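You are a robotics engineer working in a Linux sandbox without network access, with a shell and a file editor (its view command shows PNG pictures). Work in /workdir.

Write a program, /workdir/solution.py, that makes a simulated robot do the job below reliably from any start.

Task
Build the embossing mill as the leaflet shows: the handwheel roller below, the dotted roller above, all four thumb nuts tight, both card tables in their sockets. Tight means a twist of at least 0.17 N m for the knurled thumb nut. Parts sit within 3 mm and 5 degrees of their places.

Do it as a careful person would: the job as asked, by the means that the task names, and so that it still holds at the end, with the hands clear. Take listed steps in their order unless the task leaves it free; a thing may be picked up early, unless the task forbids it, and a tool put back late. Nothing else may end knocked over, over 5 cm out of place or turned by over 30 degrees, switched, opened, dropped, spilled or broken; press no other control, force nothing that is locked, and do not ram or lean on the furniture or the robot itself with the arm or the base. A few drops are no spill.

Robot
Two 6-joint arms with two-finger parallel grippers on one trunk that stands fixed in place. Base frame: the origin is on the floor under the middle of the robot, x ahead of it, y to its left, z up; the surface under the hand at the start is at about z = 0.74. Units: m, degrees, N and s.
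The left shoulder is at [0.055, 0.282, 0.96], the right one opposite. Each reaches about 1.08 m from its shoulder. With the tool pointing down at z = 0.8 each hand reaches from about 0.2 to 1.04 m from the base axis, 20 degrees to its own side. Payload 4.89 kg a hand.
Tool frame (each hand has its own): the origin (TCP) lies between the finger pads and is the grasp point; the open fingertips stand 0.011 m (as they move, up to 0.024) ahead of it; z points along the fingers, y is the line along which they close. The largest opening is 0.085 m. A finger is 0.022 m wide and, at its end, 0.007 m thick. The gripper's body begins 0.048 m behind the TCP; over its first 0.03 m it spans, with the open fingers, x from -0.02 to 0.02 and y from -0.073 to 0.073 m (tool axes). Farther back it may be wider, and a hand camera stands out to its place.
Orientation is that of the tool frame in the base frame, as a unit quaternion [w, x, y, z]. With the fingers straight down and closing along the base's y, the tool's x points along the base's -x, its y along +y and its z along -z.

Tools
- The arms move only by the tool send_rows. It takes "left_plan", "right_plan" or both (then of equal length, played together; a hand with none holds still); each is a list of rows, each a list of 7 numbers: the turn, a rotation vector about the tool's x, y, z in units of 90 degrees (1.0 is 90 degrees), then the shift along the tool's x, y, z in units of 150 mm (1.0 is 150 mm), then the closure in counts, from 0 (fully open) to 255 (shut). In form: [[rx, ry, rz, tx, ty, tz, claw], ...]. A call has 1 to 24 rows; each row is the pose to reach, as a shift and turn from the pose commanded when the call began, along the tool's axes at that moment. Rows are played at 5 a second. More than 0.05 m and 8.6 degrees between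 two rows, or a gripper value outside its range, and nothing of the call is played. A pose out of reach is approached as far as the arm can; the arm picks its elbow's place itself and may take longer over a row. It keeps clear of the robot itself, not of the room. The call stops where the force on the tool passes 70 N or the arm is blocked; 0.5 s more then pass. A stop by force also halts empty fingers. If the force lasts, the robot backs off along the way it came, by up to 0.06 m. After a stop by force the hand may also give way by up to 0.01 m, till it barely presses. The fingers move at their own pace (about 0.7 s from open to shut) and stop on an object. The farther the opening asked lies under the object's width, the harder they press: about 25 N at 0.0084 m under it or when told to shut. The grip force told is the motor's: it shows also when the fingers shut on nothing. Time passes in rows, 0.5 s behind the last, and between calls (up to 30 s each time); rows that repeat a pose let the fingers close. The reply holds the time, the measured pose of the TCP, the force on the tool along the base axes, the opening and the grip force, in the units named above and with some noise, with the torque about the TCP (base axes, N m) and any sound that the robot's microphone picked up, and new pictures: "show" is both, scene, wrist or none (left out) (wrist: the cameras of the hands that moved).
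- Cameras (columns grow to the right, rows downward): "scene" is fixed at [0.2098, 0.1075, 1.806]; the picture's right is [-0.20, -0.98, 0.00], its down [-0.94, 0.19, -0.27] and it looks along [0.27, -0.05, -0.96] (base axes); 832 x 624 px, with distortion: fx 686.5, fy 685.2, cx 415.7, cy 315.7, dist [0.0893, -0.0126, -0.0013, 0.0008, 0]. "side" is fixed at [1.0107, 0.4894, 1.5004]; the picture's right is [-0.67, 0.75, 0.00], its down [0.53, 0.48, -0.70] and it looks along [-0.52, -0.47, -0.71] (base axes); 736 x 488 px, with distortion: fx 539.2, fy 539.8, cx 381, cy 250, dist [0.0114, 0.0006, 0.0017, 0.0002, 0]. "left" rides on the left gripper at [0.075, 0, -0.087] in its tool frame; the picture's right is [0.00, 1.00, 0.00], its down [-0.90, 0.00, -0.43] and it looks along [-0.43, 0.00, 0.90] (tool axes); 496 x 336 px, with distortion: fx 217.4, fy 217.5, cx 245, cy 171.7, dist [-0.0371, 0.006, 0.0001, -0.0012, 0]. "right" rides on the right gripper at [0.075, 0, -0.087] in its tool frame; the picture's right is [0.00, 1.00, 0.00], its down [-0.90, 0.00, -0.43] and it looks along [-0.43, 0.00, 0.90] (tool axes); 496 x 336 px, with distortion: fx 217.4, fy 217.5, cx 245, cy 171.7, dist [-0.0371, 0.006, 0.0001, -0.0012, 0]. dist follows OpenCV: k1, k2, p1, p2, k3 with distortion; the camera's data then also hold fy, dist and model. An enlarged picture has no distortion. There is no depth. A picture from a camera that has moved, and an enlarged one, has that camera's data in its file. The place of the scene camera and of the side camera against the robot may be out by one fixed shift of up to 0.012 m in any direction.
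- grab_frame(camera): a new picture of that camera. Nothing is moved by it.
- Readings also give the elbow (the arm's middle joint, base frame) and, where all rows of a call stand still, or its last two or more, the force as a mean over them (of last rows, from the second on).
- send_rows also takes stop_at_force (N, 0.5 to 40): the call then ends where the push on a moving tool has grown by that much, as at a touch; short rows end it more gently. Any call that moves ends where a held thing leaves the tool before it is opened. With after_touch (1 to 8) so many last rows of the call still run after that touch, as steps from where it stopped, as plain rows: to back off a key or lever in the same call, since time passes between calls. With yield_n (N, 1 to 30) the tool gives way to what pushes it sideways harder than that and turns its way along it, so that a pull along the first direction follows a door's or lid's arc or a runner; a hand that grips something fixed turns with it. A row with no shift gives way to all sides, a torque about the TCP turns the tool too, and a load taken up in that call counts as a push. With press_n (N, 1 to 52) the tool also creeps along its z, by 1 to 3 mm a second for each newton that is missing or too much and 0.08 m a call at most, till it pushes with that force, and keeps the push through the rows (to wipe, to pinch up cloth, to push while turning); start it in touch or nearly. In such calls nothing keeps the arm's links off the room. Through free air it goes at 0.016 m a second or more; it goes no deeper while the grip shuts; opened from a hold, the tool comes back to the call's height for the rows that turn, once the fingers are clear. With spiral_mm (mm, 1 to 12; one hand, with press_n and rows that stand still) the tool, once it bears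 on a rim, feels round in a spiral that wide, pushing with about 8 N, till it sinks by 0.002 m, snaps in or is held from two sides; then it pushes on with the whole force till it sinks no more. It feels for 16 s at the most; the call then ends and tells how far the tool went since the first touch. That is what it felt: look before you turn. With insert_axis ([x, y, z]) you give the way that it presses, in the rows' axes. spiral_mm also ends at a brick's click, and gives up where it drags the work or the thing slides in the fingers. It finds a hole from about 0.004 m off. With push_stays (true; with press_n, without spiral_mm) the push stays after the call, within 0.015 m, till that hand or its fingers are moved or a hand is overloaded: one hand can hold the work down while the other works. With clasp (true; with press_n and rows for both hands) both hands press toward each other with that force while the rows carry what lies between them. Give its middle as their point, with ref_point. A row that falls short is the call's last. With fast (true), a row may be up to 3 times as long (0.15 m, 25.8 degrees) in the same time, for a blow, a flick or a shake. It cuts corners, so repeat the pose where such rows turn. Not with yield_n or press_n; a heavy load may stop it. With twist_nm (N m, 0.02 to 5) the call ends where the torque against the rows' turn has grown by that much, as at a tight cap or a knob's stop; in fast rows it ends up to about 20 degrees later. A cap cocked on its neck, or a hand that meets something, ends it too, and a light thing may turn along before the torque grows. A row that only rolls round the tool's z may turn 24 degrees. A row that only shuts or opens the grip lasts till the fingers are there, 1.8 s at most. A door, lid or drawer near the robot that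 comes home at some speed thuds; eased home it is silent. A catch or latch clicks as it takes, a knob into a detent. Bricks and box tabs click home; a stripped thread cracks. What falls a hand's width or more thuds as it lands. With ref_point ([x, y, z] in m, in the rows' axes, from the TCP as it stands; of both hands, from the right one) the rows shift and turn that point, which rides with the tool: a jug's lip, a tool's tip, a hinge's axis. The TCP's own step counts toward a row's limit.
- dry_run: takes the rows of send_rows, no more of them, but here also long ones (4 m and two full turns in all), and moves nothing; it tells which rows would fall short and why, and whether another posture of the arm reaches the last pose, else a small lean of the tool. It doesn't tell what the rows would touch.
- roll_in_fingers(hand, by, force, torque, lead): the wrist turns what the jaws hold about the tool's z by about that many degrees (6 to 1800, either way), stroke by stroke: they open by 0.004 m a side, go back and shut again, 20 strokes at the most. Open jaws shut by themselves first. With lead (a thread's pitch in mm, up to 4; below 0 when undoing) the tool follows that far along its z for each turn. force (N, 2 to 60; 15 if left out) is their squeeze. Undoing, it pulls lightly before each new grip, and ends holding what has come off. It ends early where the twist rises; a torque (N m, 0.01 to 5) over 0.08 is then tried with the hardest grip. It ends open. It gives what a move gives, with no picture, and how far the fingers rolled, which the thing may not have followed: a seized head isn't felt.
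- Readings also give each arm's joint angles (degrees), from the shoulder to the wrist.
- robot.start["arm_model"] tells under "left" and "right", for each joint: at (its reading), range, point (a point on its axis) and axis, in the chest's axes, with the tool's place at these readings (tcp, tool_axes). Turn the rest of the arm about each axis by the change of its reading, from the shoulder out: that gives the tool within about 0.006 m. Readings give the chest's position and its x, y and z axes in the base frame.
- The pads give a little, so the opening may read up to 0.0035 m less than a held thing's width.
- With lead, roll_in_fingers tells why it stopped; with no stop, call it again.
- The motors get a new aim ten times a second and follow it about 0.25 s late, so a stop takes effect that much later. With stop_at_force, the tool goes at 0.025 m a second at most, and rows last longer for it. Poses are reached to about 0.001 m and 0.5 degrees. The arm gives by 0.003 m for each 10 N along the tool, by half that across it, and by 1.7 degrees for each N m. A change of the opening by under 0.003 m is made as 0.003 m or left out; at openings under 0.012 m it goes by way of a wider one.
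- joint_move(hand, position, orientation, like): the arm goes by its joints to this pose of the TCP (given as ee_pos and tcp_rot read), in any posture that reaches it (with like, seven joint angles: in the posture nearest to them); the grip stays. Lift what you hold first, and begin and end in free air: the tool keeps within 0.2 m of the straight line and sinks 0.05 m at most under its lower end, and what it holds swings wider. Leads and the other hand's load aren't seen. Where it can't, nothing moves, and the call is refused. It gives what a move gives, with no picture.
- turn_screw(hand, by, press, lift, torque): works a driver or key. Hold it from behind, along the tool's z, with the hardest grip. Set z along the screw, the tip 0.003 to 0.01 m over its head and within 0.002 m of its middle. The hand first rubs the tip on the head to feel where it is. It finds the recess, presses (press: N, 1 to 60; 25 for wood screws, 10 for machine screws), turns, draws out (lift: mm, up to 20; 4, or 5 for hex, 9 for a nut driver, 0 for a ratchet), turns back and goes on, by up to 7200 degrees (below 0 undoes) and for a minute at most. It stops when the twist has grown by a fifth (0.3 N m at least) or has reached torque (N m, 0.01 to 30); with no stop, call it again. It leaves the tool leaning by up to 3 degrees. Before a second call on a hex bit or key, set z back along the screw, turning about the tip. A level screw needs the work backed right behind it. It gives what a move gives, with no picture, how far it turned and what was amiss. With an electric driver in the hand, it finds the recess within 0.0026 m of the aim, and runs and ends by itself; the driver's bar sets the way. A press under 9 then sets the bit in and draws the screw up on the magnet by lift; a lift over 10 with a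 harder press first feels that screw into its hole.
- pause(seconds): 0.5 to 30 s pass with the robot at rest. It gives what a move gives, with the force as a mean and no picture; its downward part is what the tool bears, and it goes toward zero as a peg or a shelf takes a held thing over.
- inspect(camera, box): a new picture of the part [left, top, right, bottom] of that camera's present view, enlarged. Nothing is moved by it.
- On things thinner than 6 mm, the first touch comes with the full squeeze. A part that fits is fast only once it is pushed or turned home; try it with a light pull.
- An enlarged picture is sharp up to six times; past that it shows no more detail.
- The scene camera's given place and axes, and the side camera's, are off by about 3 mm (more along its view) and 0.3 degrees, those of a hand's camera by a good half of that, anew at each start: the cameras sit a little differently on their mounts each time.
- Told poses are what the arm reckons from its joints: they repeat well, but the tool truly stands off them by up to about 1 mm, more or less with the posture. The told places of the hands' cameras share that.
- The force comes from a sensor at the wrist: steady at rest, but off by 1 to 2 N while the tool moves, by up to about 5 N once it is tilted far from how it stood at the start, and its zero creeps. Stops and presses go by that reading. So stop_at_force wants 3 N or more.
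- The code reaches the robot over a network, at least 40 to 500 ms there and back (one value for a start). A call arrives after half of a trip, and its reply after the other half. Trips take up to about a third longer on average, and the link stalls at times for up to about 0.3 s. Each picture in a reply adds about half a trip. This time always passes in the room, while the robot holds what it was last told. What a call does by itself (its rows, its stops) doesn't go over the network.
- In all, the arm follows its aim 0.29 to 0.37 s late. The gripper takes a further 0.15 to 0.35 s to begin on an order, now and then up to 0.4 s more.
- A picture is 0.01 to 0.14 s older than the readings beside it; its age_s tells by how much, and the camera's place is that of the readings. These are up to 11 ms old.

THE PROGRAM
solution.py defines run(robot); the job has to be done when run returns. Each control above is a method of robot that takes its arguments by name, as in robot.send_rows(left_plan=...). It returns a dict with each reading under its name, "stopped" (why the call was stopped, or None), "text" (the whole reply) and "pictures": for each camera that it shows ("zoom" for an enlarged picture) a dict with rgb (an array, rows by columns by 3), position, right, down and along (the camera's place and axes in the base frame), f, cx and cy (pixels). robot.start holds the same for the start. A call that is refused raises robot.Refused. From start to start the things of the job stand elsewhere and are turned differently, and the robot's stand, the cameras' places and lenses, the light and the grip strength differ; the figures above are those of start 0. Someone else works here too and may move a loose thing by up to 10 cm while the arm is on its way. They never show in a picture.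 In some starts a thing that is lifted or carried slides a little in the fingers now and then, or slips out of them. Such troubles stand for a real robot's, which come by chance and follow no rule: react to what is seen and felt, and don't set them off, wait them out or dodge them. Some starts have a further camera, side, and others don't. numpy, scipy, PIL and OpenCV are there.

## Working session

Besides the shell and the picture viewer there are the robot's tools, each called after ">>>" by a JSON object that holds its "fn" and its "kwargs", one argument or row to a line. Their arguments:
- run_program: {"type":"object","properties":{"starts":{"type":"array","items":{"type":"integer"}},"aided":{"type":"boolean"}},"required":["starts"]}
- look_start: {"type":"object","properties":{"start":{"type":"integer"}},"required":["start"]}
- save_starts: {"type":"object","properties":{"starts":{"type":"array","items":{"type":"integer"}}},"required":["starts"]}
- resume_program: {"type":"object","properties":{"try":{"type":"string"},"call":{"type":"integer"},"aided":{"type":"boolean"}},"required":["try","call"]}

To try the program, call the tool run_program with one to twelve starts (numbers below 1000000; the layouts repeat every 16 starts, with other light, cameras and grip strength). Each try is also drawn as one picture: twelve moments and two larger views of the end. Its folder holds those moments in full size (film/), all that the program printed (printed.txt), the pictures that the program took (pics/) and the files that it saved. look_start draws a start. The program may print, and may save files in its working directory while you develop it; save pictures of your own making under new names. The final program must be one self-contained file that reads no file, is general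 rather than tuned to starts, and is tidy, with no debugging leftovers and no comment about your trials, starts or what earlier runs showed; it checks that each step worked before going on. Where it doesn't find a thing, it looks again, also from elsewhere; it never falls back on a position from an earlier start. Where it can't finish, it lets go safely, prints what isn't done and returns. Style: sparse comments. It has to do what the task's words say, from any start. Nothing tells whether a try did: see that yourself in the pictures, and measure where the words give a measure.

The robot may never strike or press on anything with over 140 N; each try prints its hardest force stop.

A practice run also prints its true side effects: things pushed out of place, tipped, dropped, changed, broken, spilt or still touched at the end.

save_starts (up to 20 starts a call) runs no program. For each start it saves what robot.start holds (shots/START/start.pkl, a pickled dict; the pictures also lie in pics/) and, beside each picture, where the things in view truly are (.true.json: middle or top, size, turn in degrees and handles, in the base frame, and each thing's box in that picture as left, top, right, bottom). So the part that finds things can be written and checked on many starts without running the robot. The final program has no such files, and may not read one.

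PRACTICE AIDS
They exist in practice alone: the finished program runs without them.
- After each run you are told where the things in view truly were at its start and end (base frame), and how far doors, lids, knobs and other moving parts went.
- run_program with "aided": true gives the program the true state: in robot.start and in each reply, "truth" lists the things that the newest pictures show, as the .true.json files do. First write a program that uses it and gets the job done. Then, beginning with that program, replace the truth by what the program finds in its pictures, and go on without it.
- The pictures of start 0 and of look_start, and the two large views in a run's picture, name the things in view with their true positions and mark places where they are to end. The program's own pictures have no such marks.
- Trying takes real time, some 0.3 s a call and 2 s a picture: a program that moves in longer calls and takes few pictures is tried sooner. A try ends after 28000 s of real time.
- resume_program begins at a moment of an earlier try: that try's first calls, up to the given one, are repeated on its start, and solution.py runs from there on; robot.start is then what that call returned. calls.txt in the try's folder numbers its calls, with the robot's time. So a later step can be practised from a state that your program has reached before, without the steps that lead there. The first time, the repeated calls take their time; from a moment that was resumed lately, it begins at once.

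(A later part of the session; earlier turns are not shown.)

View /workdir/runs/022_start252/film.png

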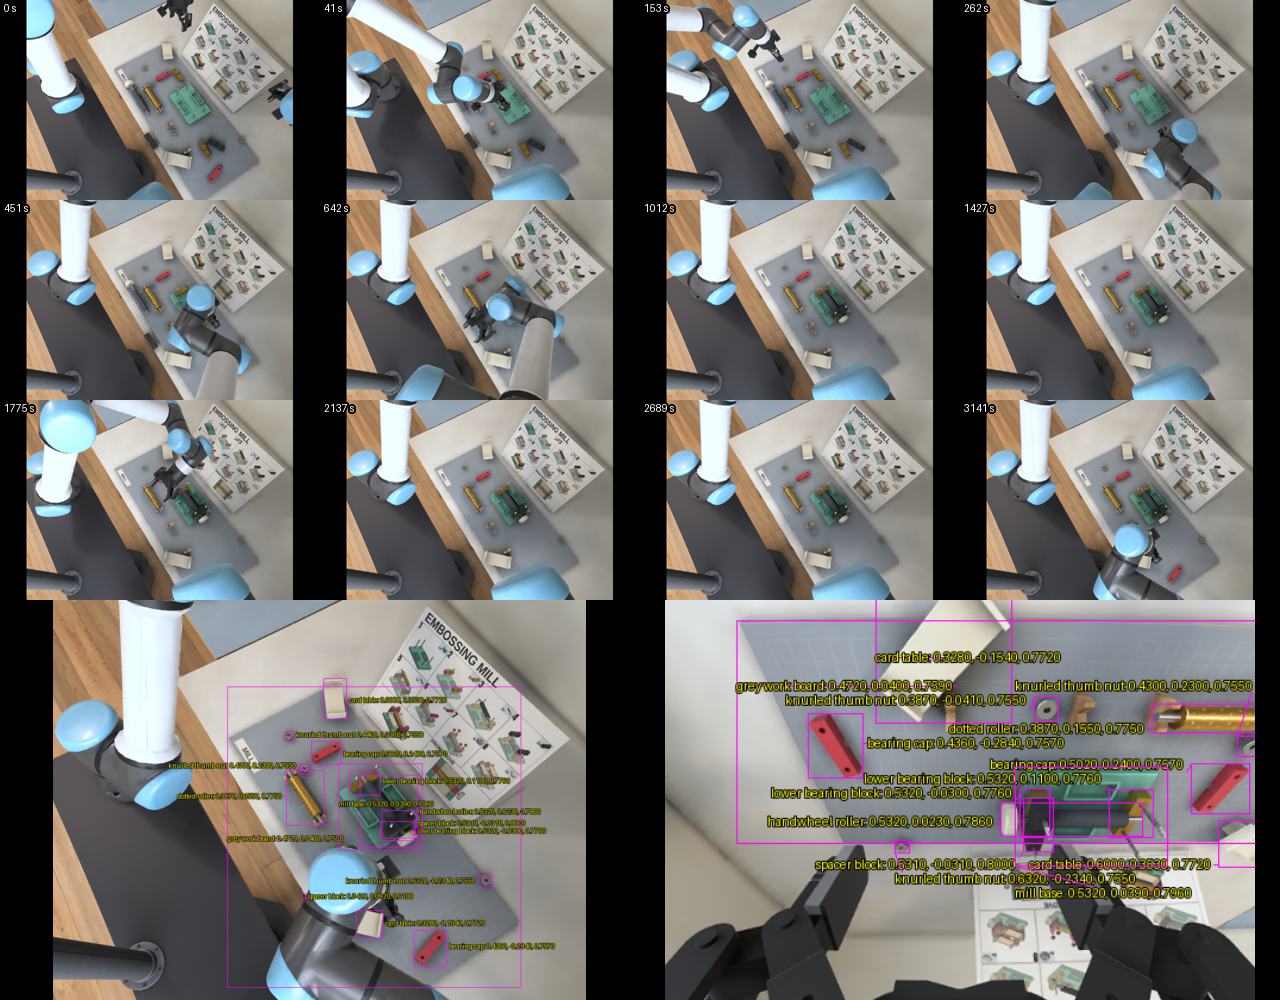

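```bash
cd /workdir && ls && wc -l src/*.py && cat mk.sh
```

```text
brief.sh
ex1.py
ex2.py
lib0.py
mk.sh
mont.py
pics
pics.py
runs
shots
solution.py
src
start0
tmp
  206 src/a_geom.py
  206 src/b_models.py
  181 src/c_fit.py
  304 src/d_find.py
  157 src/e_arm.py
  161 src/f_plan.py
  485 src/g_job.py
 1700 total
cd /workdir; cat src/[a-g]_*.py > solution.py; for f in "$@"; do cat tmp/$f.py >> solution.py; done; python3 -c "import solution" && wc -l solution.py
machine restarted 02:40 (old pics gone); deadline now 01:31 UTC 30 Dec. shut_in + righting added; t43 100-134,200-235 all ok
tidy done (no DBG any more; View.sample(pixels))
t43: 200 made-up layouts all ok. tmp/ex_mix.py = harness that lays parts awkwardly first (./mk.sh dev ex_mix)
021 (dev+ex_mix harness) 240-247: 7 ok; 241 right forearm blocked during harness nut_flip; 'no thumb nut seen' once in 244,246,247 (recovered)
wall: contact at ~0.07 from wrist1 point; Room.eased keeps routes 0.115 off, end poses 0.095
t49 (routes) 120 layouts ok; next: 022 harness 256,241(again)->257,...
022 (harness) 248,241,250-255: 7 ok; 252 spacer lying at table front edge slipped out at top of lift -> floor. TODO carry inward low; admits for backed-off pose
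```

```bash
cd /workdir && cat src/e_arm.py src/f_plan.py
```

```text
# ---------------------------------------------------------------- cameras and arms

class Trouble(Exception):
    """A step didn't work."""


class Short(Trouble):
    """An arm didn't get where it was sent."""


def steps_from(start, way):
    return [(rotvec(np.eye(4), d), d[:3, 3]) for d in inv(start) @ np.array(way)]


def release(width):
    return min(width + 9 * MM, WIDEST)


class Camera:
    def __init__(self, robot, name):
        self.robot, self.name = robot, name
        self.wide, self.mount = View(robot.start["pictures"][name]), np.eye(4)

    def picture(self, points=None):
        """An enlarged picture that holds these points as far as the camera sees them, or its whole view."""
        pixels = np.array([(0, 0), self.wide.size]) if points is None else self.wide.project(points)
        lo = np.clip(pixels.min(0), 0, self.wide.size - 16)
        hi = np.clip(pixels.max(0), lo + 16, self.wide.size)
        reply = self.robot.inspect(camera=self.name, box=[int(v) for v in (*lo, *hi)])
        return View(reply["pictures"]["zoom"], self.mount)

    def tiles(self, middle, half, counts=(1, 1)):
        """Enlarged pictures that together hold a box: so many along x and along y."""
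        each = np.divide(half, (*counts, 1))
        steps = itertools.product(*[range(1 - n, n, 2) for n in counts], [0])
        return [self.picture(box(middle + each * step, each + (0.012, 0.012, 0))) for step in steps]


class Arm(Camera):
    def __init__(self, robot, hand):
        super().__init__(robot, hand)
        self.reply, self.opening, self.side = robot.start, WIDEST, 1 if hand == "left" else -1
        self.shoulder = np.add(robot.start["arm_model"][hand]["point"][0], robot.start["chest position"])
        self.lens, self.board, self.load = inv(self.at) @ self.wide.pose, None, None

    def read(self, name):
        return self.reply[f"{self.name}_{name}"]

    @property
    def at(self):
        return pose(self.read("ee_pos"), Rotation.from_quat(np.roll(self.read("tcp_rot"), -1)).as_matrix())

    def picture(self, points=None):
        self.wide.pose = self.at @ self.lens
        view = super().picture(points)
        view.covers = [(gripper_shape(self.read("width")), self.at, MM)]
        return view

    def vantage(self, point, yaw, pitch, distance):
        """The tool pose that shows a point, clear of the fingers, along a line that leans by pitch."""
        rot = turn(EZ, yaw) @ turn(EY, 12 - pitch) @ DOWN
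        return pose(point + distance * turn(EZ, yaw) @ turn(EY, -pitch) @ EZ - rot @ self.lens[:3, 3], rot)

    def posture(self, tool):
        """The last joint's angle, the stretch of the arm, and the middles of the wrist's housings."""
        x, _, z, p = tool[:3].T
        centre = p - HAND_LENGTH * z
        out = centre - self.shoulder
        bearing = np.arctan2(out[1], out[0]) + self.side * np.arcsin(min(WRIST_ASIDE / np.hypot(*out[:2]), 1))
        across = np.array([-np.sin(bearing), np.cos(bearing), 0])
        ahead = unit(np.cross(z, across))
        behind = centre - WRIST_AHEAD * ahead
        forearm = behind + self.side * WRIST_ASIDE * across
        roll = np.degrees(np.arctan2(np.cross(x, ahead) @ z, -x @ ahead))
        stretch = np.cross(across, EZ) @ (forearm - self.shoulder), np.linalg.norm(forearm - self.shoulder)
        return roll, stretch, np.array([centre + 0.07 * z, centre, behind, forearm])

    def reaches(self, tool):
        roll, (ahead, length), wrist = self.posture(tool)
        return abs(roll) < 160 and ahead > 0.16 and length < 0.79 and wrist[:, 0].min() > 0.14

    def path(self, a, b, step):
        """Poses from a to b along which the last joint turns evenly."""
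        change = np.r_[b[:3, 3] - a[:3, 3], Rotation.from_matrix(swing(a[:3, 2], b[:3, 2])).as_rotvec()]
        ends, n = (self.posture(a)[0], self.posture(b)[0]), int(max(gap(a, b) / step, angle(a, b) / 8)) + 1
        while True:
            shares = np.arange(1, n + 1) / n
            way, rolls = [nudged(a, change * t) for t in shares], np.interp(shares, (0, 1), ends)
            way = [p @ pose(rot=turn(EZ, roll - self.posture(p)[0])) for p, roll in zip(way, rolls)]
            sharpest = max(map(angle, [a] + way, way))
            if sharpest < 8.3:
                return way
            if n > 200:
                raise Trouble(f"the {self.name} wrist can't turn that way")
            n = int(n * sharpest / 8) + 1

    def rows(self, steps):
        """Rows from steps in the tool's axes: a rotation vector and a shift each."""
        claw = int(round(255 * (1 - self.opening / WIDEST)))
        rows = [[*map(float, np.r_[spin * 2 / np.pi, shift / 0.15]), claw] for spin, shift in steps]
        return {f"{self.name}_plan": rows}

    def play(self, steps, **guard):
        """Tells whether the force or twist that was asked for ended the rows."""
        self.reply = self.robot.send_rows(**self.rows(steps), **guard)
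        stopped = self.reply["stopped"]
        if stopped and "asked" not in stopped:
            raise Trouble(stopped)
        return bool(stopped)

    def send(self, way, **guard):
        way = [self.at] + way
        return any(self.play(steps_from(way[i], way[i + 1:i + 21]), **guard) for i in range(0, len(way) - 1, 20))

    def could(self, *ways):
        """Asks the robot whether it could follow these lists of poses."""
        some = [way[i] for way in ways for i in np.unique(np.linspace(len(way) - 1, 0, 24 // len(ways)).astype(int))]
        try:
            return "fall short" not in self.robot.dry_run(**self.rows(steps_from(self.at, some)))["text"]
        except self.robot.Refused:
            return True

    def press(self, force, spiral):
        """Pushes the load down, feeling round where it bears on a rim."""
        self.reply = self.robot.send_rows(**self.rows(np.zeros((2, 2, 3))), press_n=force, spiral_mm=spiral,
                                          insert_axis=[float(v) for v in -self.at[2, :3]])

    def roll(self, degrees, pace=23.5, sink=0.0, **guard):
        shares = np.linspace(0, 1, int(abs(degrees) / pace) + 2)[1:]
        return self.play([(EZ * np.radians(degrees) * t, EZ * sink * t) for t in shares], **guard)

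    def stroke(self, width, degrees, **how):
        """Winds the wrist back, grips anew and turns to the right. Tells whether a twist ended that."""
        self.jaws(release(width))
        self.roll(-150 - self.posture(self.at)[0])
        self.jaws(width - 10 * MM)
        if not self.holds(width):
            raise Trouble("the fingers have nothing to turn")
        return self.roll(degrees, **how)

    def move(self, *stops, step=0.04, **guard):
        way = [self.at]
        for stop in stops:
            way += self.path(way[-1], stop, step)
        touched = self.send(way[1:] + way[-1:], **guard)
        if not touched and (gap(self.at, way[-1]) > 8 * MM or angle(self.at, way[-1]) > 4):
            raise Short(f"the {self.name} arm fell short")
        return touched

    def jaws(self, opening):
        self.opening = float(np.clip(opening, 0, WIDEST))
        self.send([self.at])

    def holds(self, width):
        return abs(self.read("width") - width) < 3.5 * MM and self.read("finger_force") > 5


# ---------------------------------------------------------------- choosing grasps and ways

Load = namedtuple("Load", "kind held width")
Plan = namedtuple("Plan", "cost grasp opening goal")
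STEEPEST, WALL = 61, -0.64
BOARD_RIM = BOARD.skin[BOARD.distance(BOARD.skin * (1.01, 1.005, 1)) > MM / 4]


@functools.lru_cache(64)
def gripper_corners(width):
    return gripper_shape(width, True).dotted(0.025)


def tilt(tool):
    return np.degrees(np.arccos(np.clip(-tool[..., 2, 2], -1, 1)))


class Room:
    """What an arm must keep clear of. Room to things that are known exactly counts double."""

    def __init__(self, arm, site, loose):
        self.arm, self.site = arm, site
        self.exact = np.vstack([apply(site.board, BOARD_RIM)] + [apply(at, shape.skin) for shape, at in site.solids])
        self.rough = np.vstack([np.zeros((0, 3))] + [apply(p.at, p.kind.skin) for p in loose])
        self.ceiling = self.rough[:, 2].max(initial=self.exact[:, 2].max()) + 0.014

    def walls(self, points):
        """Distance from the wall on the right and from where the leaflet may stand."""
        x, y, z = apply(inv(self.site.board), points).T
        return np.minimum(y - WALL, np.max([0.135 + 0.48 * z - 0.88 * x, np.abs(y) - 0.27, z - 0.26], axis=0))

    def around(self, shape, at, reach):
        """Room between a posed shape and the things on the table."""
        room = np.inf
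        for points, worth in ((self.exact, 2), (self.rough, 1)):
            near = points[np.square(points - at[:3, 3]).sum(1) < reach ** 2]
            room = min(room, worth * shape.distance(apply(inv(at), near)).min(initial=np.inf))
        return room

    def clearance(self, tool, width):
        corners = apply(tool, gripper_corners(width))
        room = min(2 * self.site.over_ground(corners).min(), self.walls(corners).min() / 5)
        for reach in (0.035, 0.1 + tilt(tool) * 0.002):
            if room >= MM:
                room = min(room, self.around(gripper_shape(width, True), tool, reach))
        return room

    def admits(self, tool):
        """Whether the arm reaches the pose with its wrist clear of everything."""
        wrist = self.arm.posture(tool)[2]
        return (self.arm.reaches(tool) and self.walls(wrist).min() > 0.08
                and self.site.over_ground(wrist[1:]).min() > 0.125 and cdist(wrist, self.exact[::4]).min() > 0.07)

    def eased(self, tool):
        """The pose, moved till the wrist is well clear of the trunk and of the wall."""
        wrist = self.arm.posture(tool)[2]
        beside = apply(inv(self.site.board), wrist)[:, 1].min() - WALL
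        return shifted(tool, (max(0.22 - wrist[:, 0].min(), 0), max(0.1 - beside, 0), 0))

    def raised(self, tool, load):
        """The pose, lifted till the gripper and its load pass over everything."""
        points = gripper_corners(load.width if load else self.arm.opening)
        if load:
            points = np.vstack([points, apply(load.held, load.kind.skin)])
        return shifted(tool, EZ * max(self.ceiling - apply(tool, points)[:, 2].min(), 0))

    def route(self, start, target, load):
        """The way up from start, and across to the target or to a safe height over it."""
        first, last = self.raised(start, load), self.raised(target, load)
        across = self.arm.path(first, last, 0.04)[:-1]
        return [first] + [self.raised(self.eased(t), load) for t in across] + [last]

    def passable(self, tools, load=None):
        """Whether the arm could go from pose to pose, with the load from the first one on."""
        starts, loads = [self.arm.at] + tools, [self.arm.load] + [load] * len(tools)
        return self.arm.could(*[self.route(a, b, carried) + [b] for a, b, carried in zip(starts, tools, loads)])

    def penalty(self, tool, width, opening):
        """What it costs to close or open the jaws at this pose, and to come and go along the fingers."""
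        if not (self.admits(tool) and self.arm.reaches(shifted(tool, EZ * 0.11))):
            return np.inf
        room = np.inf
        for back, w in [(0, width), (0, opening)] + [(0.015, opening), (0.035, opening)] * int(tilt(tool) > 5):
            room = min(room, self.clearance(tool @ pose((0, 0, -back)), w))
            if room < MM:
                return np.inf
        return 40 * max(1 - room / (7 * MM), 0) ** 2 + 100 * gap(tool, self.eased(tool))

    def taking(self, kind, at, grasp):
        """What it costs to take a part with this grasp, and how far to open the jaws for it."""
        own = apply(inv(grasp.at), kind.skin)
        openings = [(min(grasp.width + more * MM, WIDEST), cost) for more, cost in ((16, 0), (9, 2))]
        if min(gripper_shape(w, True).distance(own).min() for w in (grasp.width + 3 * MM, openings[0][0])) < MM:
            return np.inf, None
        return min((cost + self.penalty(at @ grasp.at, grasp.width, w), w) for w, cost in openings)

    def can_take(self, part):
        """Whether there is an easy way to take a part from above."""
        grasps = [g for g in part.kind.grasps if tilt(part.at @ g.at) < 10]
        return any(self.taking(part.kind, part.at, g)[0] < 15 for g in sorted(grasps, key=lambda g: g.cost))

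    def plan(self, kind, start, goals, grasps, chance=0.0):
        """The best grasp to take a part from start (None: it is held) to one of the goals (cost, pose)."""
        @functools.lru_cache(None)
        def picking(i):
            return (0.0, None) if start is None else self.taking(kind, start, grasps[i])

        def effort(tools, weight):
            yaw = np.degrees(np.arctan2(tools[..., 1, 0] + tools[..., 0, 1], tools[..., 1, 1] - tools[..., 0, 0]))
            return np.where(tilt(tools) < STEEPEST, weight * tilt(tools) ** 2 + 0.02 * np.abs(yaw), np.inf)

        if start is not None:
            grasps = list(itertools.compress(grasps, tilt(start @ np.array([g.at for g in grasps])) < STEEPEST))
        poses = np.array([g.at for g in grasps]).reshape(-1, 4, 4)
        costs = np.array([g.cost for g in grasps]) + chance * RNG.random(len(grasps))
        costs += 0 if start is None else effort(start @ poses, 0.005)
        costs = np.float32([costs + cost + effort(goal @ poses, 0.008) for cost, goal in goals])
        plans, checked = [Plan(np.inf, None, None, None)], 0
        for j, i in zip(*np.unravel_index(np.argsort(costs, axis=None), costs.shape)):
            bound = plans[min(len(plans), 8) - 1].cost
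            if costs[j, i] >= min(bound, plans[0].cost + 15) or checked > (300 if len(plans) > 1 else 1500):
                break
            cost, opening = picking(i)
            if costs[j, i] + cost < bound:
                grasp, goal, checked = grasps[i], goals[j][1], checked + 1
                cost += costs[j, i] + self.penalty(goal @ grasp.at, grasp.width, release(grasp.width))
                if cost < bound:
                    plans = sorted(plans + [Plan(cost, grasp, opening, goal)], key=lambda p: p.cost)
        for plan in plans[:-1]:
            tools = [at @ plan.grasp.at for at in (start, plan.goal) if at is not None]
            if self.passable(tools, Load(kind, inv(plan.grasp.at), plan.grasp.width)):
                return plan
        return None

    def righting(self, at):
        """What it would cost to lean the tool toward the top of a part that lies on its side."""
        x, z = unit(EZ - at[:3, 2]), -unit(EZ + at[:3, 2])
        return min(self.penalty(pose(at[:3, 3] - 0.035 * z, np.c_[x, np.cross(z, x), z]), WIDEST, WIDEST), 60)

    def spots(self, kind):
        """Free places on the board where a part can be laid down, as goals. Upright is cheapest."""
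        rests = [(0, np.eye(3))] + [(0, t[:3, :3]) for t in kind.twins if t[2, 2] < 0][:1]
        if kind.axis != 1:
            rests += [(cost, turn(EY if kind is TABLE else EX, a)) for cost, a in ((80, -90), (80, 90), (200, 180))]
        grid = np.mgrid[-0.16:0.041:0.02, -0.3:0.301:0.02, 0:1].reshape(3, -1).T
        bias = 0.03 * (grid[:, 1] * self.arm.side > -0.03)
        grid, things = apply(self.site.board, grid), np.vstack([self.exact[::3], self.rough[::3]])
        free, goals = cdist(grid[:, :2], things[:, :2]).min(1) + bias, []
        for _ in range(5):
            spot = grid[free.argmax()]
            free[np.linalg.norm(grid - spot, axis=1) < 0.07] = -1
            for (cost, rest), yaw in itertools.product(rests, range(0, 360, 30)):
                rot = turn(EZ, yaw) @ rest
                goal = pose(spot + EZ * (4 * MM - (kind.skin @ rot[2]).min()), rot)
                room = self.around(kind.shape, goal, 0.15)
                if room > 6 * MM:
                    later = self.righting(goal) + 10 * RNG.random() if abs(rot[2, 2]) < 0.5 else 0
                    goals.append((cost + later + 0.1 / room, goal))
        return goals
```

```bash
cd /workdir && cat src/g_job.py
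```

```text
# ---------------------------------------------------------------- the job

TABLE_TOP, PITCH, SEATED, TIGHT = 0.74, MM, 0.15, 0.18
ALL_ROUND = (0, 45, -45, 90, -90, 135, -135)


def spot_base(camera):
    """The pose of the green base as this camera sees it, or None."""
    lo, hi = np.array([0.1, -0.6, TABLE_TOP + 0.027]), np.array([1.1, 0.6, 0])
    top, filled = overhead([camera.picture()], lo, hi, 1000)
    green = cv2.morphologyEx(np.uint8(filled & (likeness(top.log, GREEN) > 0.5)), cv2.MORPH_OPEN, np.ones((5, 5)))
    blobs = cv2.findContours(green, cv2.RETR_EXTERNAL, cv2.CHAIN_APPROX_SIMPLE)[0]
    for blob in sorted(blobs, key=cv2.contourArea, reverse=True)[:2]:
        (u, v), (w, h), spin = cv2.minAreaRect(blob)
        yaw = (90 - spin + 90 * (w > h)) % 180 - 90
        at = pose((lo[0] + u * MM, hi[1] - v * MM, TABLE_TOP + 9 * MM), turn(EZ, yaw))
        views, basis = [camera.picture(box(at[:3, 3] + 0.04 * EZ, (0.1, 0.1, 0.05)))], freedom((5, 5, 0), (0, 0, 2))
        at = polish(views, BASE, search(views, BASE, at, basis), basis)
        if support(views, BASE, at, slack=0.6)[0] > 0.35 and min(w, h) > 100:
            return at
    return None


def apart(part, shape, at):
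    return shape.distance(apply(inv(at) @ part.at, part.kind.skin)).min()


class Job:
    def __init__(self, robot):
        self.robot, self.scene = robot, Camera(robot, "scene")
        self.arms = [Arm(robot, hand) for hand in HANDS]
        self.arm, self.drift = self.arms[0], np.eye(4)
        self.loose, self.doubts, self.built, self.cleared = [], [], [], []

    @property
    def site(self):
        return Site(self.arm.board, self.drift, self.built)

    def free_slots(self, kind):
        return [slot for slot in kind.slots if not any(slot is taken for _, taken in self.built)]

    # -------- moving about

    def room(self, but=None):
        return Room(self.arm, self.site, [p for p in self.loose if p is not but])

    def travel(self, target):
        """Goes up, and across to the target or to a safe height over it."""
        arm, room = self.arm, self.room()
        first, *rest = room.route(arm.at, target, arm.load)
        try:
            if gap(arm.at, first) > 5 * MM:
                arm.move(first, step=0.03)
        except Short:
            arm.move(shifted(room.eased(first), 0.02 * EX), step=0.02)
        arm.move(*rest)

    def park(self):
        """Takes the hand out of the scene camera's way."""
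        x, z = (0.76, 0.36) if self.scene.wide.eye[0] < 0.5 else (0.42, 0.48)
        aside = pose((x, self.arm.board[1, 3] + (0.52 if self.arm.side > 0 else -0.38), TABLE_TOP + z), DOWN)
        if gap(self.arm.at, aside) > 0.02:
            self.travel(aside)

    def use(self, arm):
        if arm is not self.arm:
            self.park()
            self.arm = arm

    def look(self, point, half, choices=((-5, 30), (-8, -38)), distance=0.25, counts=(1, 1), yaws=ALL_ROUND):
        """Pictures of a box, from the first choice of pitches that the arm can take; none if there is no such."""
        arm, room, views = self.arm, self.room(), []
        for pitches, more, yaw in itertools.product(choices, (0, 0.05), yaws):
            tools = [arm.vantage(point, yaw * arm.side, pitch, distance + more) for pitch in pitches]
            if all(room.admits(t) and room.clearance(t, WIDEST) > 5 * MM for t in tools) and room.passable(tools):
                arm.opening = WIDEST
                for tool in tools:
                    self.travel(tool)
                    views += arm.tiles(point, half, counts)
                break
        return views

    # -------- finding things

    def find_base(self):
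        for lift in (0, 0.1, 0.1):
            for arm in self.arms if lift else ():
                arm.move(shifted(arm.at, (0.05, 0, lift)))
            for camera in [self.scene] + self.arms:
                seen = spot_base(camera)
                if seen is not None:
                    return seen, camera
        raise Trouble("the base isn't to be seen")

    def begin(self):
        """Finds the base, and measures by it how each camera truly sits."""
        seen, camera = self.find_base()
        for arm in self.arms:
            arm.board = seen
        for arm in self.arms[::-1]:
            self.use(arm)
            middle, views = arm.board[:3, 3] + 0.04 * EZ, []
            for yaw, pitch in ((-85, 0), (-85, 40), (0, 45), (85, 40), (85, 0)):
                views += self.look(middle, (0.058, 0.083, 0.04), [[pitch]], yaws=(yaw, 0.7 * yaw, 0.4 * yaw))
            if len(views) < 3:
                raise Trouble("the base is out of reach")
            arm.board, arm.mount = calibrate(views, BASE, search(views, BASE, seen, freedom((7, 7, 2), (0, 0, 1))))
            if support(views, BASE, arm.board, slack=0.5)[0] < 0.3:
                raise Trouble("the base doesn't look as it should")
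        self.park()
        seen = seen if camera is self.scene else spot_base(self.scene)
        if seen is not None:
            told = self.scene.wide.told
            self.scene.mount = inv(told) @ shifted(told, self.arm.board[:3, 3] - seen[:3, 3])

    def note_base(self, base):
        moved = inv(self.arm.board) @ base
        self.drift = pose(moved[:3, 3] * (1, 1, 0), turn(EZ, heading(moved[:3, 0])))

    def sure(self, kind=None):
        return [p for p in self.loose if p.score > SURE and kind in (None, p.kind)]

    def survey(self, thorough=False):
        """Finds the loose parts with the scene camera, and with the hands' cameras where that won't do."""
        def collect():
            finders = [Finder(views, self.site, point - half, point + half) for views, point, half in sights]
            self.loose = gather(finders, {k: len(self.free_slots(k)) for k in KINDS if self.free_slots(k)}, self.doubts)

        self.park()
        middle = self.arm.board[:3, 3] + (-0.045, 0, 0.012)
        sights = [(self.scene.tiles(middle, (0.255, 0.52, 0), (2, 4)), middle, np.array([0.23, 0.49, 0]))]
        collect()
        if thorough or any(len(self.sure(k)) < len(self.free_slots(k)) for k in KINDS):
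            for arm in sorted(self.arms, key=lambda a: a is not self.arm):
                self.use(arm)
                for y, width in ((0.1, 0.13), (0.35, 0.2)):
                    point, half = middle + y * arm.side * EY, np.array([0.23, width, 0])
                    views = self.look(point - 0.02 * EX, half + (0.03, 0.03, 0), [[0], [-12], [12]], 0.46, (2, 2))
                    sights += [(views, point, half)] if views else []
            collect()

    def search_mill(self, kind):
        """Looks on the mill itself: finishes a part that sits on its place, or gives one that lies there loose."""
        middle = self.site.base[:3, 3] + 0.04 * EZ
        views = self.look(middle, (0.09, 0.125, 0.04), distance=0.27, counts=(1, 2))
        if not views:
            return None
        base, hints = self.sight_base(views, []), []
        for slot, up in itertools.product(self.free_slots(kind), {0, kind.rise}):
            hints.append(base @ shifted(slot, EZ * up))
            fit = settled(views, kind, hints[-1], self.site.covers())
            if fit.score - doubted(fit, self.doubts) > CLEAR and kind.sits(fit.at, base @ slot, kind.rise):
                self.doubts.append(fit._replace(score=0.08))
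                return self.finish(kind, slot)
        part = identify(views, self.site, kind, middle, np.array([0.075, 0.105, 0]), self.sure(), hints)
        return part._replace(score=part.score - doubted(part, self.doubts)) if part.score > SURE else None

    def search(self, kind, troubles):
        """Finds everything anew, looking the harder the more often that was needed."""
        stray = self.search_mill(kind)
        self.park()
        seen = spot_base(self.scene)
        if seen is not None and (gap(seen, self.site.base) > 3 * MM or angle(seen, self.site.base) > 2):
            self.note_base(seen)
        self.survey(thorough=troubles % 3 == 2)
        if stray and (stray.score > CLEAR or not self.sure(kind)):
            self.loose = [p for p in self.loose if self.site.possible(p, [stray])]
            self.loose.append(stray._replace(score=1.0) if stray.score > CLEAR else stray)
        tables = [p for p in self.sure(TABLE) if all(gap(p.at, c) > 0.02 for c in self.cleared)]
        if kind is NUT and troubles > 1 and tables and self.free_slots(NUT) and not self.sure(NUT):
            self.move_aside(min(tables, key=lambda p: min((gap(p.at, d.at) for d in self.doubts), default=0)))
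            self.doubts = []
            self.survey()

    def examine(self, rough):
        """Looks at a part from close by. Gives its exact pose, and corrects those of its neighbours."""
        kind, point, site = rough.kind, rough.at[:3, 3], self.site
        half = max(1.25 * kind.shape.size + 0.008, 0.04)
        views = self.look(point, (half, half, 0))
        if not views:
            return None
        others = [p for p in self.loose if p is not rough]
        known = [p for p in others if p.score > SURE]
        part = identify(views, site, kind, point, np.array([0.03, 0.03, 0]), known, [rough.at])
        if part.score < SURE:
            self.doubts.append(rough._replace(score=0.12))
            raise Trouble(f"the {kind.name} isn't where it seemed to be")
        self.loose, covers = [part], site.covers([part])
        for other in others:
            if support(views, other.kind.shape, other.at, covers)[1] > 60:
                fit = refit(views, other.kind, other.at, freedom((2, 2, 3), (4, 4, 2)), covers)
                other = other._replace(at=fit.at) if fit.score > 0.45 else other
            self.loose += [other] if site.possible(other, [part]) else []
        return part

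    def sight_base(self, views, covers):
        """The base's pose as these views show it."""
        site = self.site
        basis = freedom((0.5, 0.5, 0.25), (0, 0, 0.1))
        base = polish(views, BASE, site.base, basis, site.covers()[1:] + covers, (1.2, 1, 0.7, 0.5, 0.3, 0.2, 0.2))
        self.note_base(base)
        return base

    # -------- handling

    def pick(self, part, plan):
        arm, kind, width = self.arm, part.kind, plan.grasp.width
        before = part.at @ plan.grasp.at @ pose((0, 0, -0.045))
        self.travel(before)
        arm.opening = plan.opening
        arm.move(before)
        views = [arm.picture(apply(part.at, 1.3 * kind.skin))]
        fit = refit(views, kind, part.at, freedom((0.7, 0.7, 0.1), (0, 0, 0.3)), self.site.covers())
        if fit.score < 0.33 or gap(fit.at, part.at) > 2.5 * MM:
            raise Trouble(f"the {kind.name} has moved")
        tool = fit.at @ plan.grasp.at
        if arm.move(tool, step=0.005, stop_at_force=6) and gap(arm.at, tool) > 2.5 * MM:
            raise Trouble(f"the fingers met something on their way to the {kind.name}")
        arm.jaws(width - 10 * MM)
        if not arm.holds(width):
            raise Trouble(f"the fingers missed the {kind.name}")
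        arm.load = Load(kind, pose(apply(inv(arm.at), fit.at[:3, 3]), plan.grasp.at[:3, :3].T), width)
        self.loose = [p for p in self.loose if p is not part]
        self.doubts = [p for p in self.doubts if gap(p.at, part.at) > 0.04]
        if arm.move(shifted(arm.at, EZ * 0.015), step=0.005, stop_at_force=18):
            self.let_go()
            raise Trouble(f"the {kind.name} doesn't come free")

    def feel_load(self):
        """Measures how the part sits in the fingers. Gives the picture."""
        arm, (kind, held, width) = self.arm, self.arm.load
        if not arm.holds(width):
            raise Trouble(f"the {kind.name} has slipped out")
        at, axes = arm.at @ held, arm.at[:3, :3]
        views = [arm.picture(apply(at, 1.1 * kind.skin + 4 * MM * np.sign(kind.skin)))]
        calm = refit(views, kind, at, freedom((0.7, 0.4, 0.25), (0, 0.7, 0.3), axes))
        slid = [refit(views, kind, at, freedom((4, 0.4, 4), (0, 6, 0.5), axes)) for _ in range(3)]
        fit = max(slid + [calm], key=lambda f: f.score * (1.1 if f is calm else 1))
        if fit.score < 0.3:
            raise Trouble(f"the {kind.name} doesn't sit in the fingers as it should")
        arm.load = Load(kind, inv(arm.at) @ fit.at, width)
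        return views[0]

    def aim(self, goal):
        """Measures the held part and the base from one place. Gives the tool pose that seats the part."""
        arm, close = self.arm, self.feel_load()
        view = arm.picture(box(apply(self.site.base, goal[:3, 3] * (0.5, 0.5, 0) + 0.04 * EZ), (0.06, 0.07, 0.03)))
        view.pose = close.pose
        load = [(arm.load.kind.shape, arm.at @ arm.load.held, MM)]
        base = self.sight_base([view], load)
        share, seen = support([view], BASE, base, self.site.covers()[1:] + load)
        if share < 0.25 and seen > 40:
            raise Trouble("the base has moved")
        return base @ goal @ inv(arm.load.held)

    def lower(self, seated, spiral):
        """Brings the load down to where this tool pose would hold it. Tells whether it got there."""
        def height():
            return ((arm.at - seated) @ held)[2, 3]

        arm, (kind, held, width), before = self.arm, self.arm.load, np.inf
        if kind.entry < 0.02:
            arm.move(shifted(arm.at, -EZ * (height() + 0.5 * MM)), step=MM, stop_at_force=4)
        while 1.8 * MM < height() < before - MM and arm.holds(width):
            before = height()
            arm.press(kind.push, spiral)
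        return height() < 2.4 * MM

    def let_go(self):
        arm = self.arm
        arm.jaws(release(arm.load.width if arm.load else arm.read("width")))
        arm.load = None
        arm.move(arm.at @ pose((0, 0, -0.035)), step=0.015)

    def insert(self, goal):
        """Sets the held part on its place; goal is its pose on the base."""
        arm, (kind, taken, width) = self.arm, self.arm.load
        self.travel(self.site.base @ goal @ inv(taken))
        for spiral in (3, 4, 5):
            seated, room = self.aim(goal), self.room()
            slid = gap(arm.load.held, taken) > 8 * MM or angle(arm.load.held, taken) > 8
            if slid or room.clearance(seated, width) < -3 * MM or not room.admits(seated):
                raise Trouble(f"the {kind.name} has slid in the fingers")
            arm.move(shifted(seated, EZ * (kind.entry + 5 * MM)), step=0.01)
            seated = self.aim(goal)
            arm.move(shifted(seated, EZ * (kind.entry + 3 * MM)))
            if self.lower(seated, spiral):
                return self.let_go()
            arm.move(shifted(arm.at, EZ * (seated[2, 3] + kind.entry + 6 * MM - arm.at[2, 3])), step=0.005)
        raise Trouble(f"the {kind.name} doesn't go into its place")

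    def lay_down(self, goal, above=0.012):
        arm, (kind, held, _) = self.arm, self.arm.load
        tool = goal @ inv(held)
        self.travel(tool)
        arm.move(shifted(tool, EZ * above), step=0.03)
        arm.move(shifted(tool, -EZ * above * 0.7), step=MM, stop_at_force=4)
        self.loose.append(Part(kind, arm.at @ held, 1.0))
        self.let_go()

    def clear_hand(self):
        """Lays down what the hand still holds, and opens it."""
        arm = self.arm
        if arm.load and arm.holds(arm.load.width):
            (kind, held, width), room = arm.load, self.room()
            plan = room.plan(kind, None, room.spots(kind), [Grasp(inv(held), width, 0)])
            if plan:
                return self.lay_down(plan.goal, 0.025)
            arm.move(shifted(arm.at, -EZ * 0.12), step=2 * MM, stop_at_force=4)
        if arm.load or arm.read("finger_force") > 5:
            self.let_go()

    def tighten(self, slot):
        """Turns the nut that sits on this stud till it is tight."""
        arm, width, seat = self.arm, NUT.grasps[0].width, self.site.base @ slot
        upright = [swing(arm.at[:3, 2], -EZ) @ arm.at[:3, :3], DOWN]
        above = min((pose(seat[:3, 3] + 0.06 * EZ, rot) for rot in upright), key=lambda t: not arm.reaches(t))
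        arm.opening = release(width)
        self.travel(above)
        views = [arm.picture(box(seat[:3, 3], 0.022))]
        nut = refit(views, NUT, shifted(seat, EZ * NUT.rise), freedom((0.2, 0.2, 2), 0))
        rise = nut.at[2, 3] - seat[2, 3]
        if nut.score * right_way_up(views, nut.at) < 0.35 or rise > NUT.rise + 4 * MM:
            raise Trouble("the thumb nut doesn't sit on its stud")
        lowest = seat[2, 3] + fingertip(width) - 3 * MM
        arm.move(pose((*seat[:2, 3], lowest + np.clip(rise, 0, NUT.rise)), above[:3, :3]), step=0.005, stop_at_force=6)
        for _ in range(14):
            sink = np.clip(arm.at[2, 3] - lowest, 0, PITCH * 295 / 360)
            if arm.stroke(width, 295, sink=sink, twist_nm=SEATED) and arm.stroke(width, 110, pace=5, twist_nm=TIGHT):
                # A stop on twist swings back a little, so the last stroke runs on till the pads slip.
                arm.stroke(width, 60, pace=4)
                return self.let_go()
        raise Trouble("the thumb nut doesn't get tight")

    def seen_in_place(self, kind, slot):
        """Whether the present view, or that and a look from two sides, shows the part on its place."""
        place, half = self.site.base @ slot, np.abs(kind.skin).max(0)
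        views = [self.arm.picture(box(place[:3, 3], 1.2 * half + 5 * MM))]
        for again in (True, False):
            fit = settled(views, kind, place, self.site.covers())
            if fit.score > 0.35 and kind.sits(fit.at, place):
                return True
            if again:
                views += self.look(place[:3, 3], np.maximum(half, (0.05, 0.05, 0.01)))
                place = self.sight_base(views, [(kind.shape, place, MM)]) @ slot
        return False

    # -------- the steps

    def approach(self, part):
        """Examines a part with each arm that can, the nearer one first."""
        side = part.at[1, 3] - self.arm.board[1, 3] + 0.04 * self.arm.side
        for arm in sorted(self.arms, key=lambda a: -a.side * side):
            self.use(arm)
            found = self.examine(part)
            if found:
                part = found
                yield part

    def set_down_free(self, part, chance=0.0):
        """Takes a part to a free spot, as nearly upright as can be. Tells whether there was a way."""
        plan = self.room(part).plan(part.kind, part.at, self.room().spots(part.kind), part.kind.grasps, chance)
        if plan:
            self.pick(part, plan)
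            self.travel(plan.goal @ inv(self.arm.load.held))
            self.feel_load()
            self.lay_down(plan.goal)
            self.cleared.append(plan.goal)
        return bool(plan)

    def move_aside(self, part):
        if not any(self.set_down_free(p) for p in self.approach(part)):
            raise Trouble(f"the {part.kind.name} is in the way")

    def shut_in(self, kind):
        """A loose part that those of this kind would touch or shut in once they are on the mill, or None."""
        coming = [(kind, slot) for slot in self.free_slots(kind)]
        site = Site(self.arm.board, self.drift, self.built + coming)
        now, later = Room(self.arm, self.site, []), Room(self.arm, site, [])
        for part in self.sure():
            room = min(apart(part, *solid) for solid in site.solids[-len(coming):])
            if part.kind is not kind and room < 0.06:
                if room < 4 * MM or not later.can_take(part) and now.can_take(part):
                    return part
        return None

    def carry_home(self, part, chance):
        """Takes a part to one of its places, if there is a good way. Gives that place."""
        kind, base, side = part.kind, self.site.base, self.arm.side
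        slots = sorted(self.free_slots(kind), key=lambda s: -s[1, 3] * side)
        for slot in slots:
            if kind.sits(part.at, base @ slot, kind.rise):
                self.loose = [p for p in self.loose if p is not part]
                return slot
        goals = [(3.0 * (slot[1, 3] * side < 0), base @ shifted(slot, EZ * kind.rise) @ twin)
                 for slot in slots[:2] for twin in kind.twins]
        plan = self.room(part).plan(kind, part.at, goals, kind.grasps, chance)
        if not plan or plan.cost > 70:
            return None
        self.pick(part, plan)
        self.insert(inv(base) @ plan.goal)
        return min(slots, key=lambda s: gap(base @ s, plan.goal))

    def finish(self, kind, slot):
        """Tightens a nut that is on its stud, and checks the part."""
        if kind is NUT:
            self.tighten(slot)
        self.travel(self.arm.at)
        if not self.seen_in_place(kind, slot):
            raise Trouble(f"the {kind.name} isn't on its place")
        self.built.append((kind, slot))

    def fit_one(self, kind, chance):
        """Fits one part of this kind, or brings it or what blocks it to a better place."""
        def liking(p):
            near = (p.at[1, 3] - self.arm.board[1, 3]) * self.arm.side > -0.04
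            return p.score + 0.1 * near * (p.score > CLEAR) + 0.01 * chance * RNG.random()

        part = max((p for p in self.loose if p.kind is kind), key=liking, default=None)
        if part is None:
            raise Trouble(f"no {kind.name} is to be seen")
        self.doubts.append(part._replace(score=0.08))
        for part in self.approach(part):
            slot = self.carry_home(part, chance)
            if slot is not None:
                return self.finish(kind, slot)
            if self.set_down_free(part, chance):
                return
        others = [(apart(part, p.kind.shape, p.at), p) for p in self.loose if p is not part]
        room, nearest = min(others, key=lambda o: o[0] + 0.002 * chance * RNG.random(), default=(np.inf, None))
        if room > 0.06:
            raise Trouble(f"there is no way to take the {kind.name}")
        self.move_aside(nearest)

    def fit_all(self, kind):
        troubles, troubled = 0, False
        for _ in range(len(kind.slots) + 24):
            try:
                if troubled:
                    self.clear_hand()
                    self.search(kind, troubles)
                blocker = self.shut_in(kind) if self.free_slots(kind) and troubles < 5 else None
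                if blocker:
                    self.move_aside(blocker)
                elif self.free_slots(kind):
                    self.fit_one(kind, np.clip(4.0 * (troubles - 1), 0, 12))
                troubled = False
            except (Trouble, self.robot.Refused) as why:
                print(f"{why}; trying again")
                troubles, troubled = troubles + 1, True
            if not self.free_slots(kind):
                return
        raise Trouble(f"the {kind.name} couldn't be fitted")

    def build(self):
        for last in (False, False, True):
            try:
                self.begin()
                self.survey()
                break
            except (Trouble, self.robot.Refused) as why:
                if last:
                    raise
                print(f"{why}; trying again")
                self.retire()
        for kind in KINDS:
            self.fit_all(kind)

    def retire(self):
        if self.arm.board is not None:
            self.clear_hand()
            self.park()


def run(robot):
    job = Job(robot)
    for step in (job.build, job.retire):
        try:
            step()
        except Exception as why:
            print(f"stopped: {why}")
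    missing = [kind.name for kind in KINDS for _ in job.free_slots(kind)]
    print(f"not done: {', '.join(missing)}" if missing else "all parts are fitted and the nuts are tight")
```

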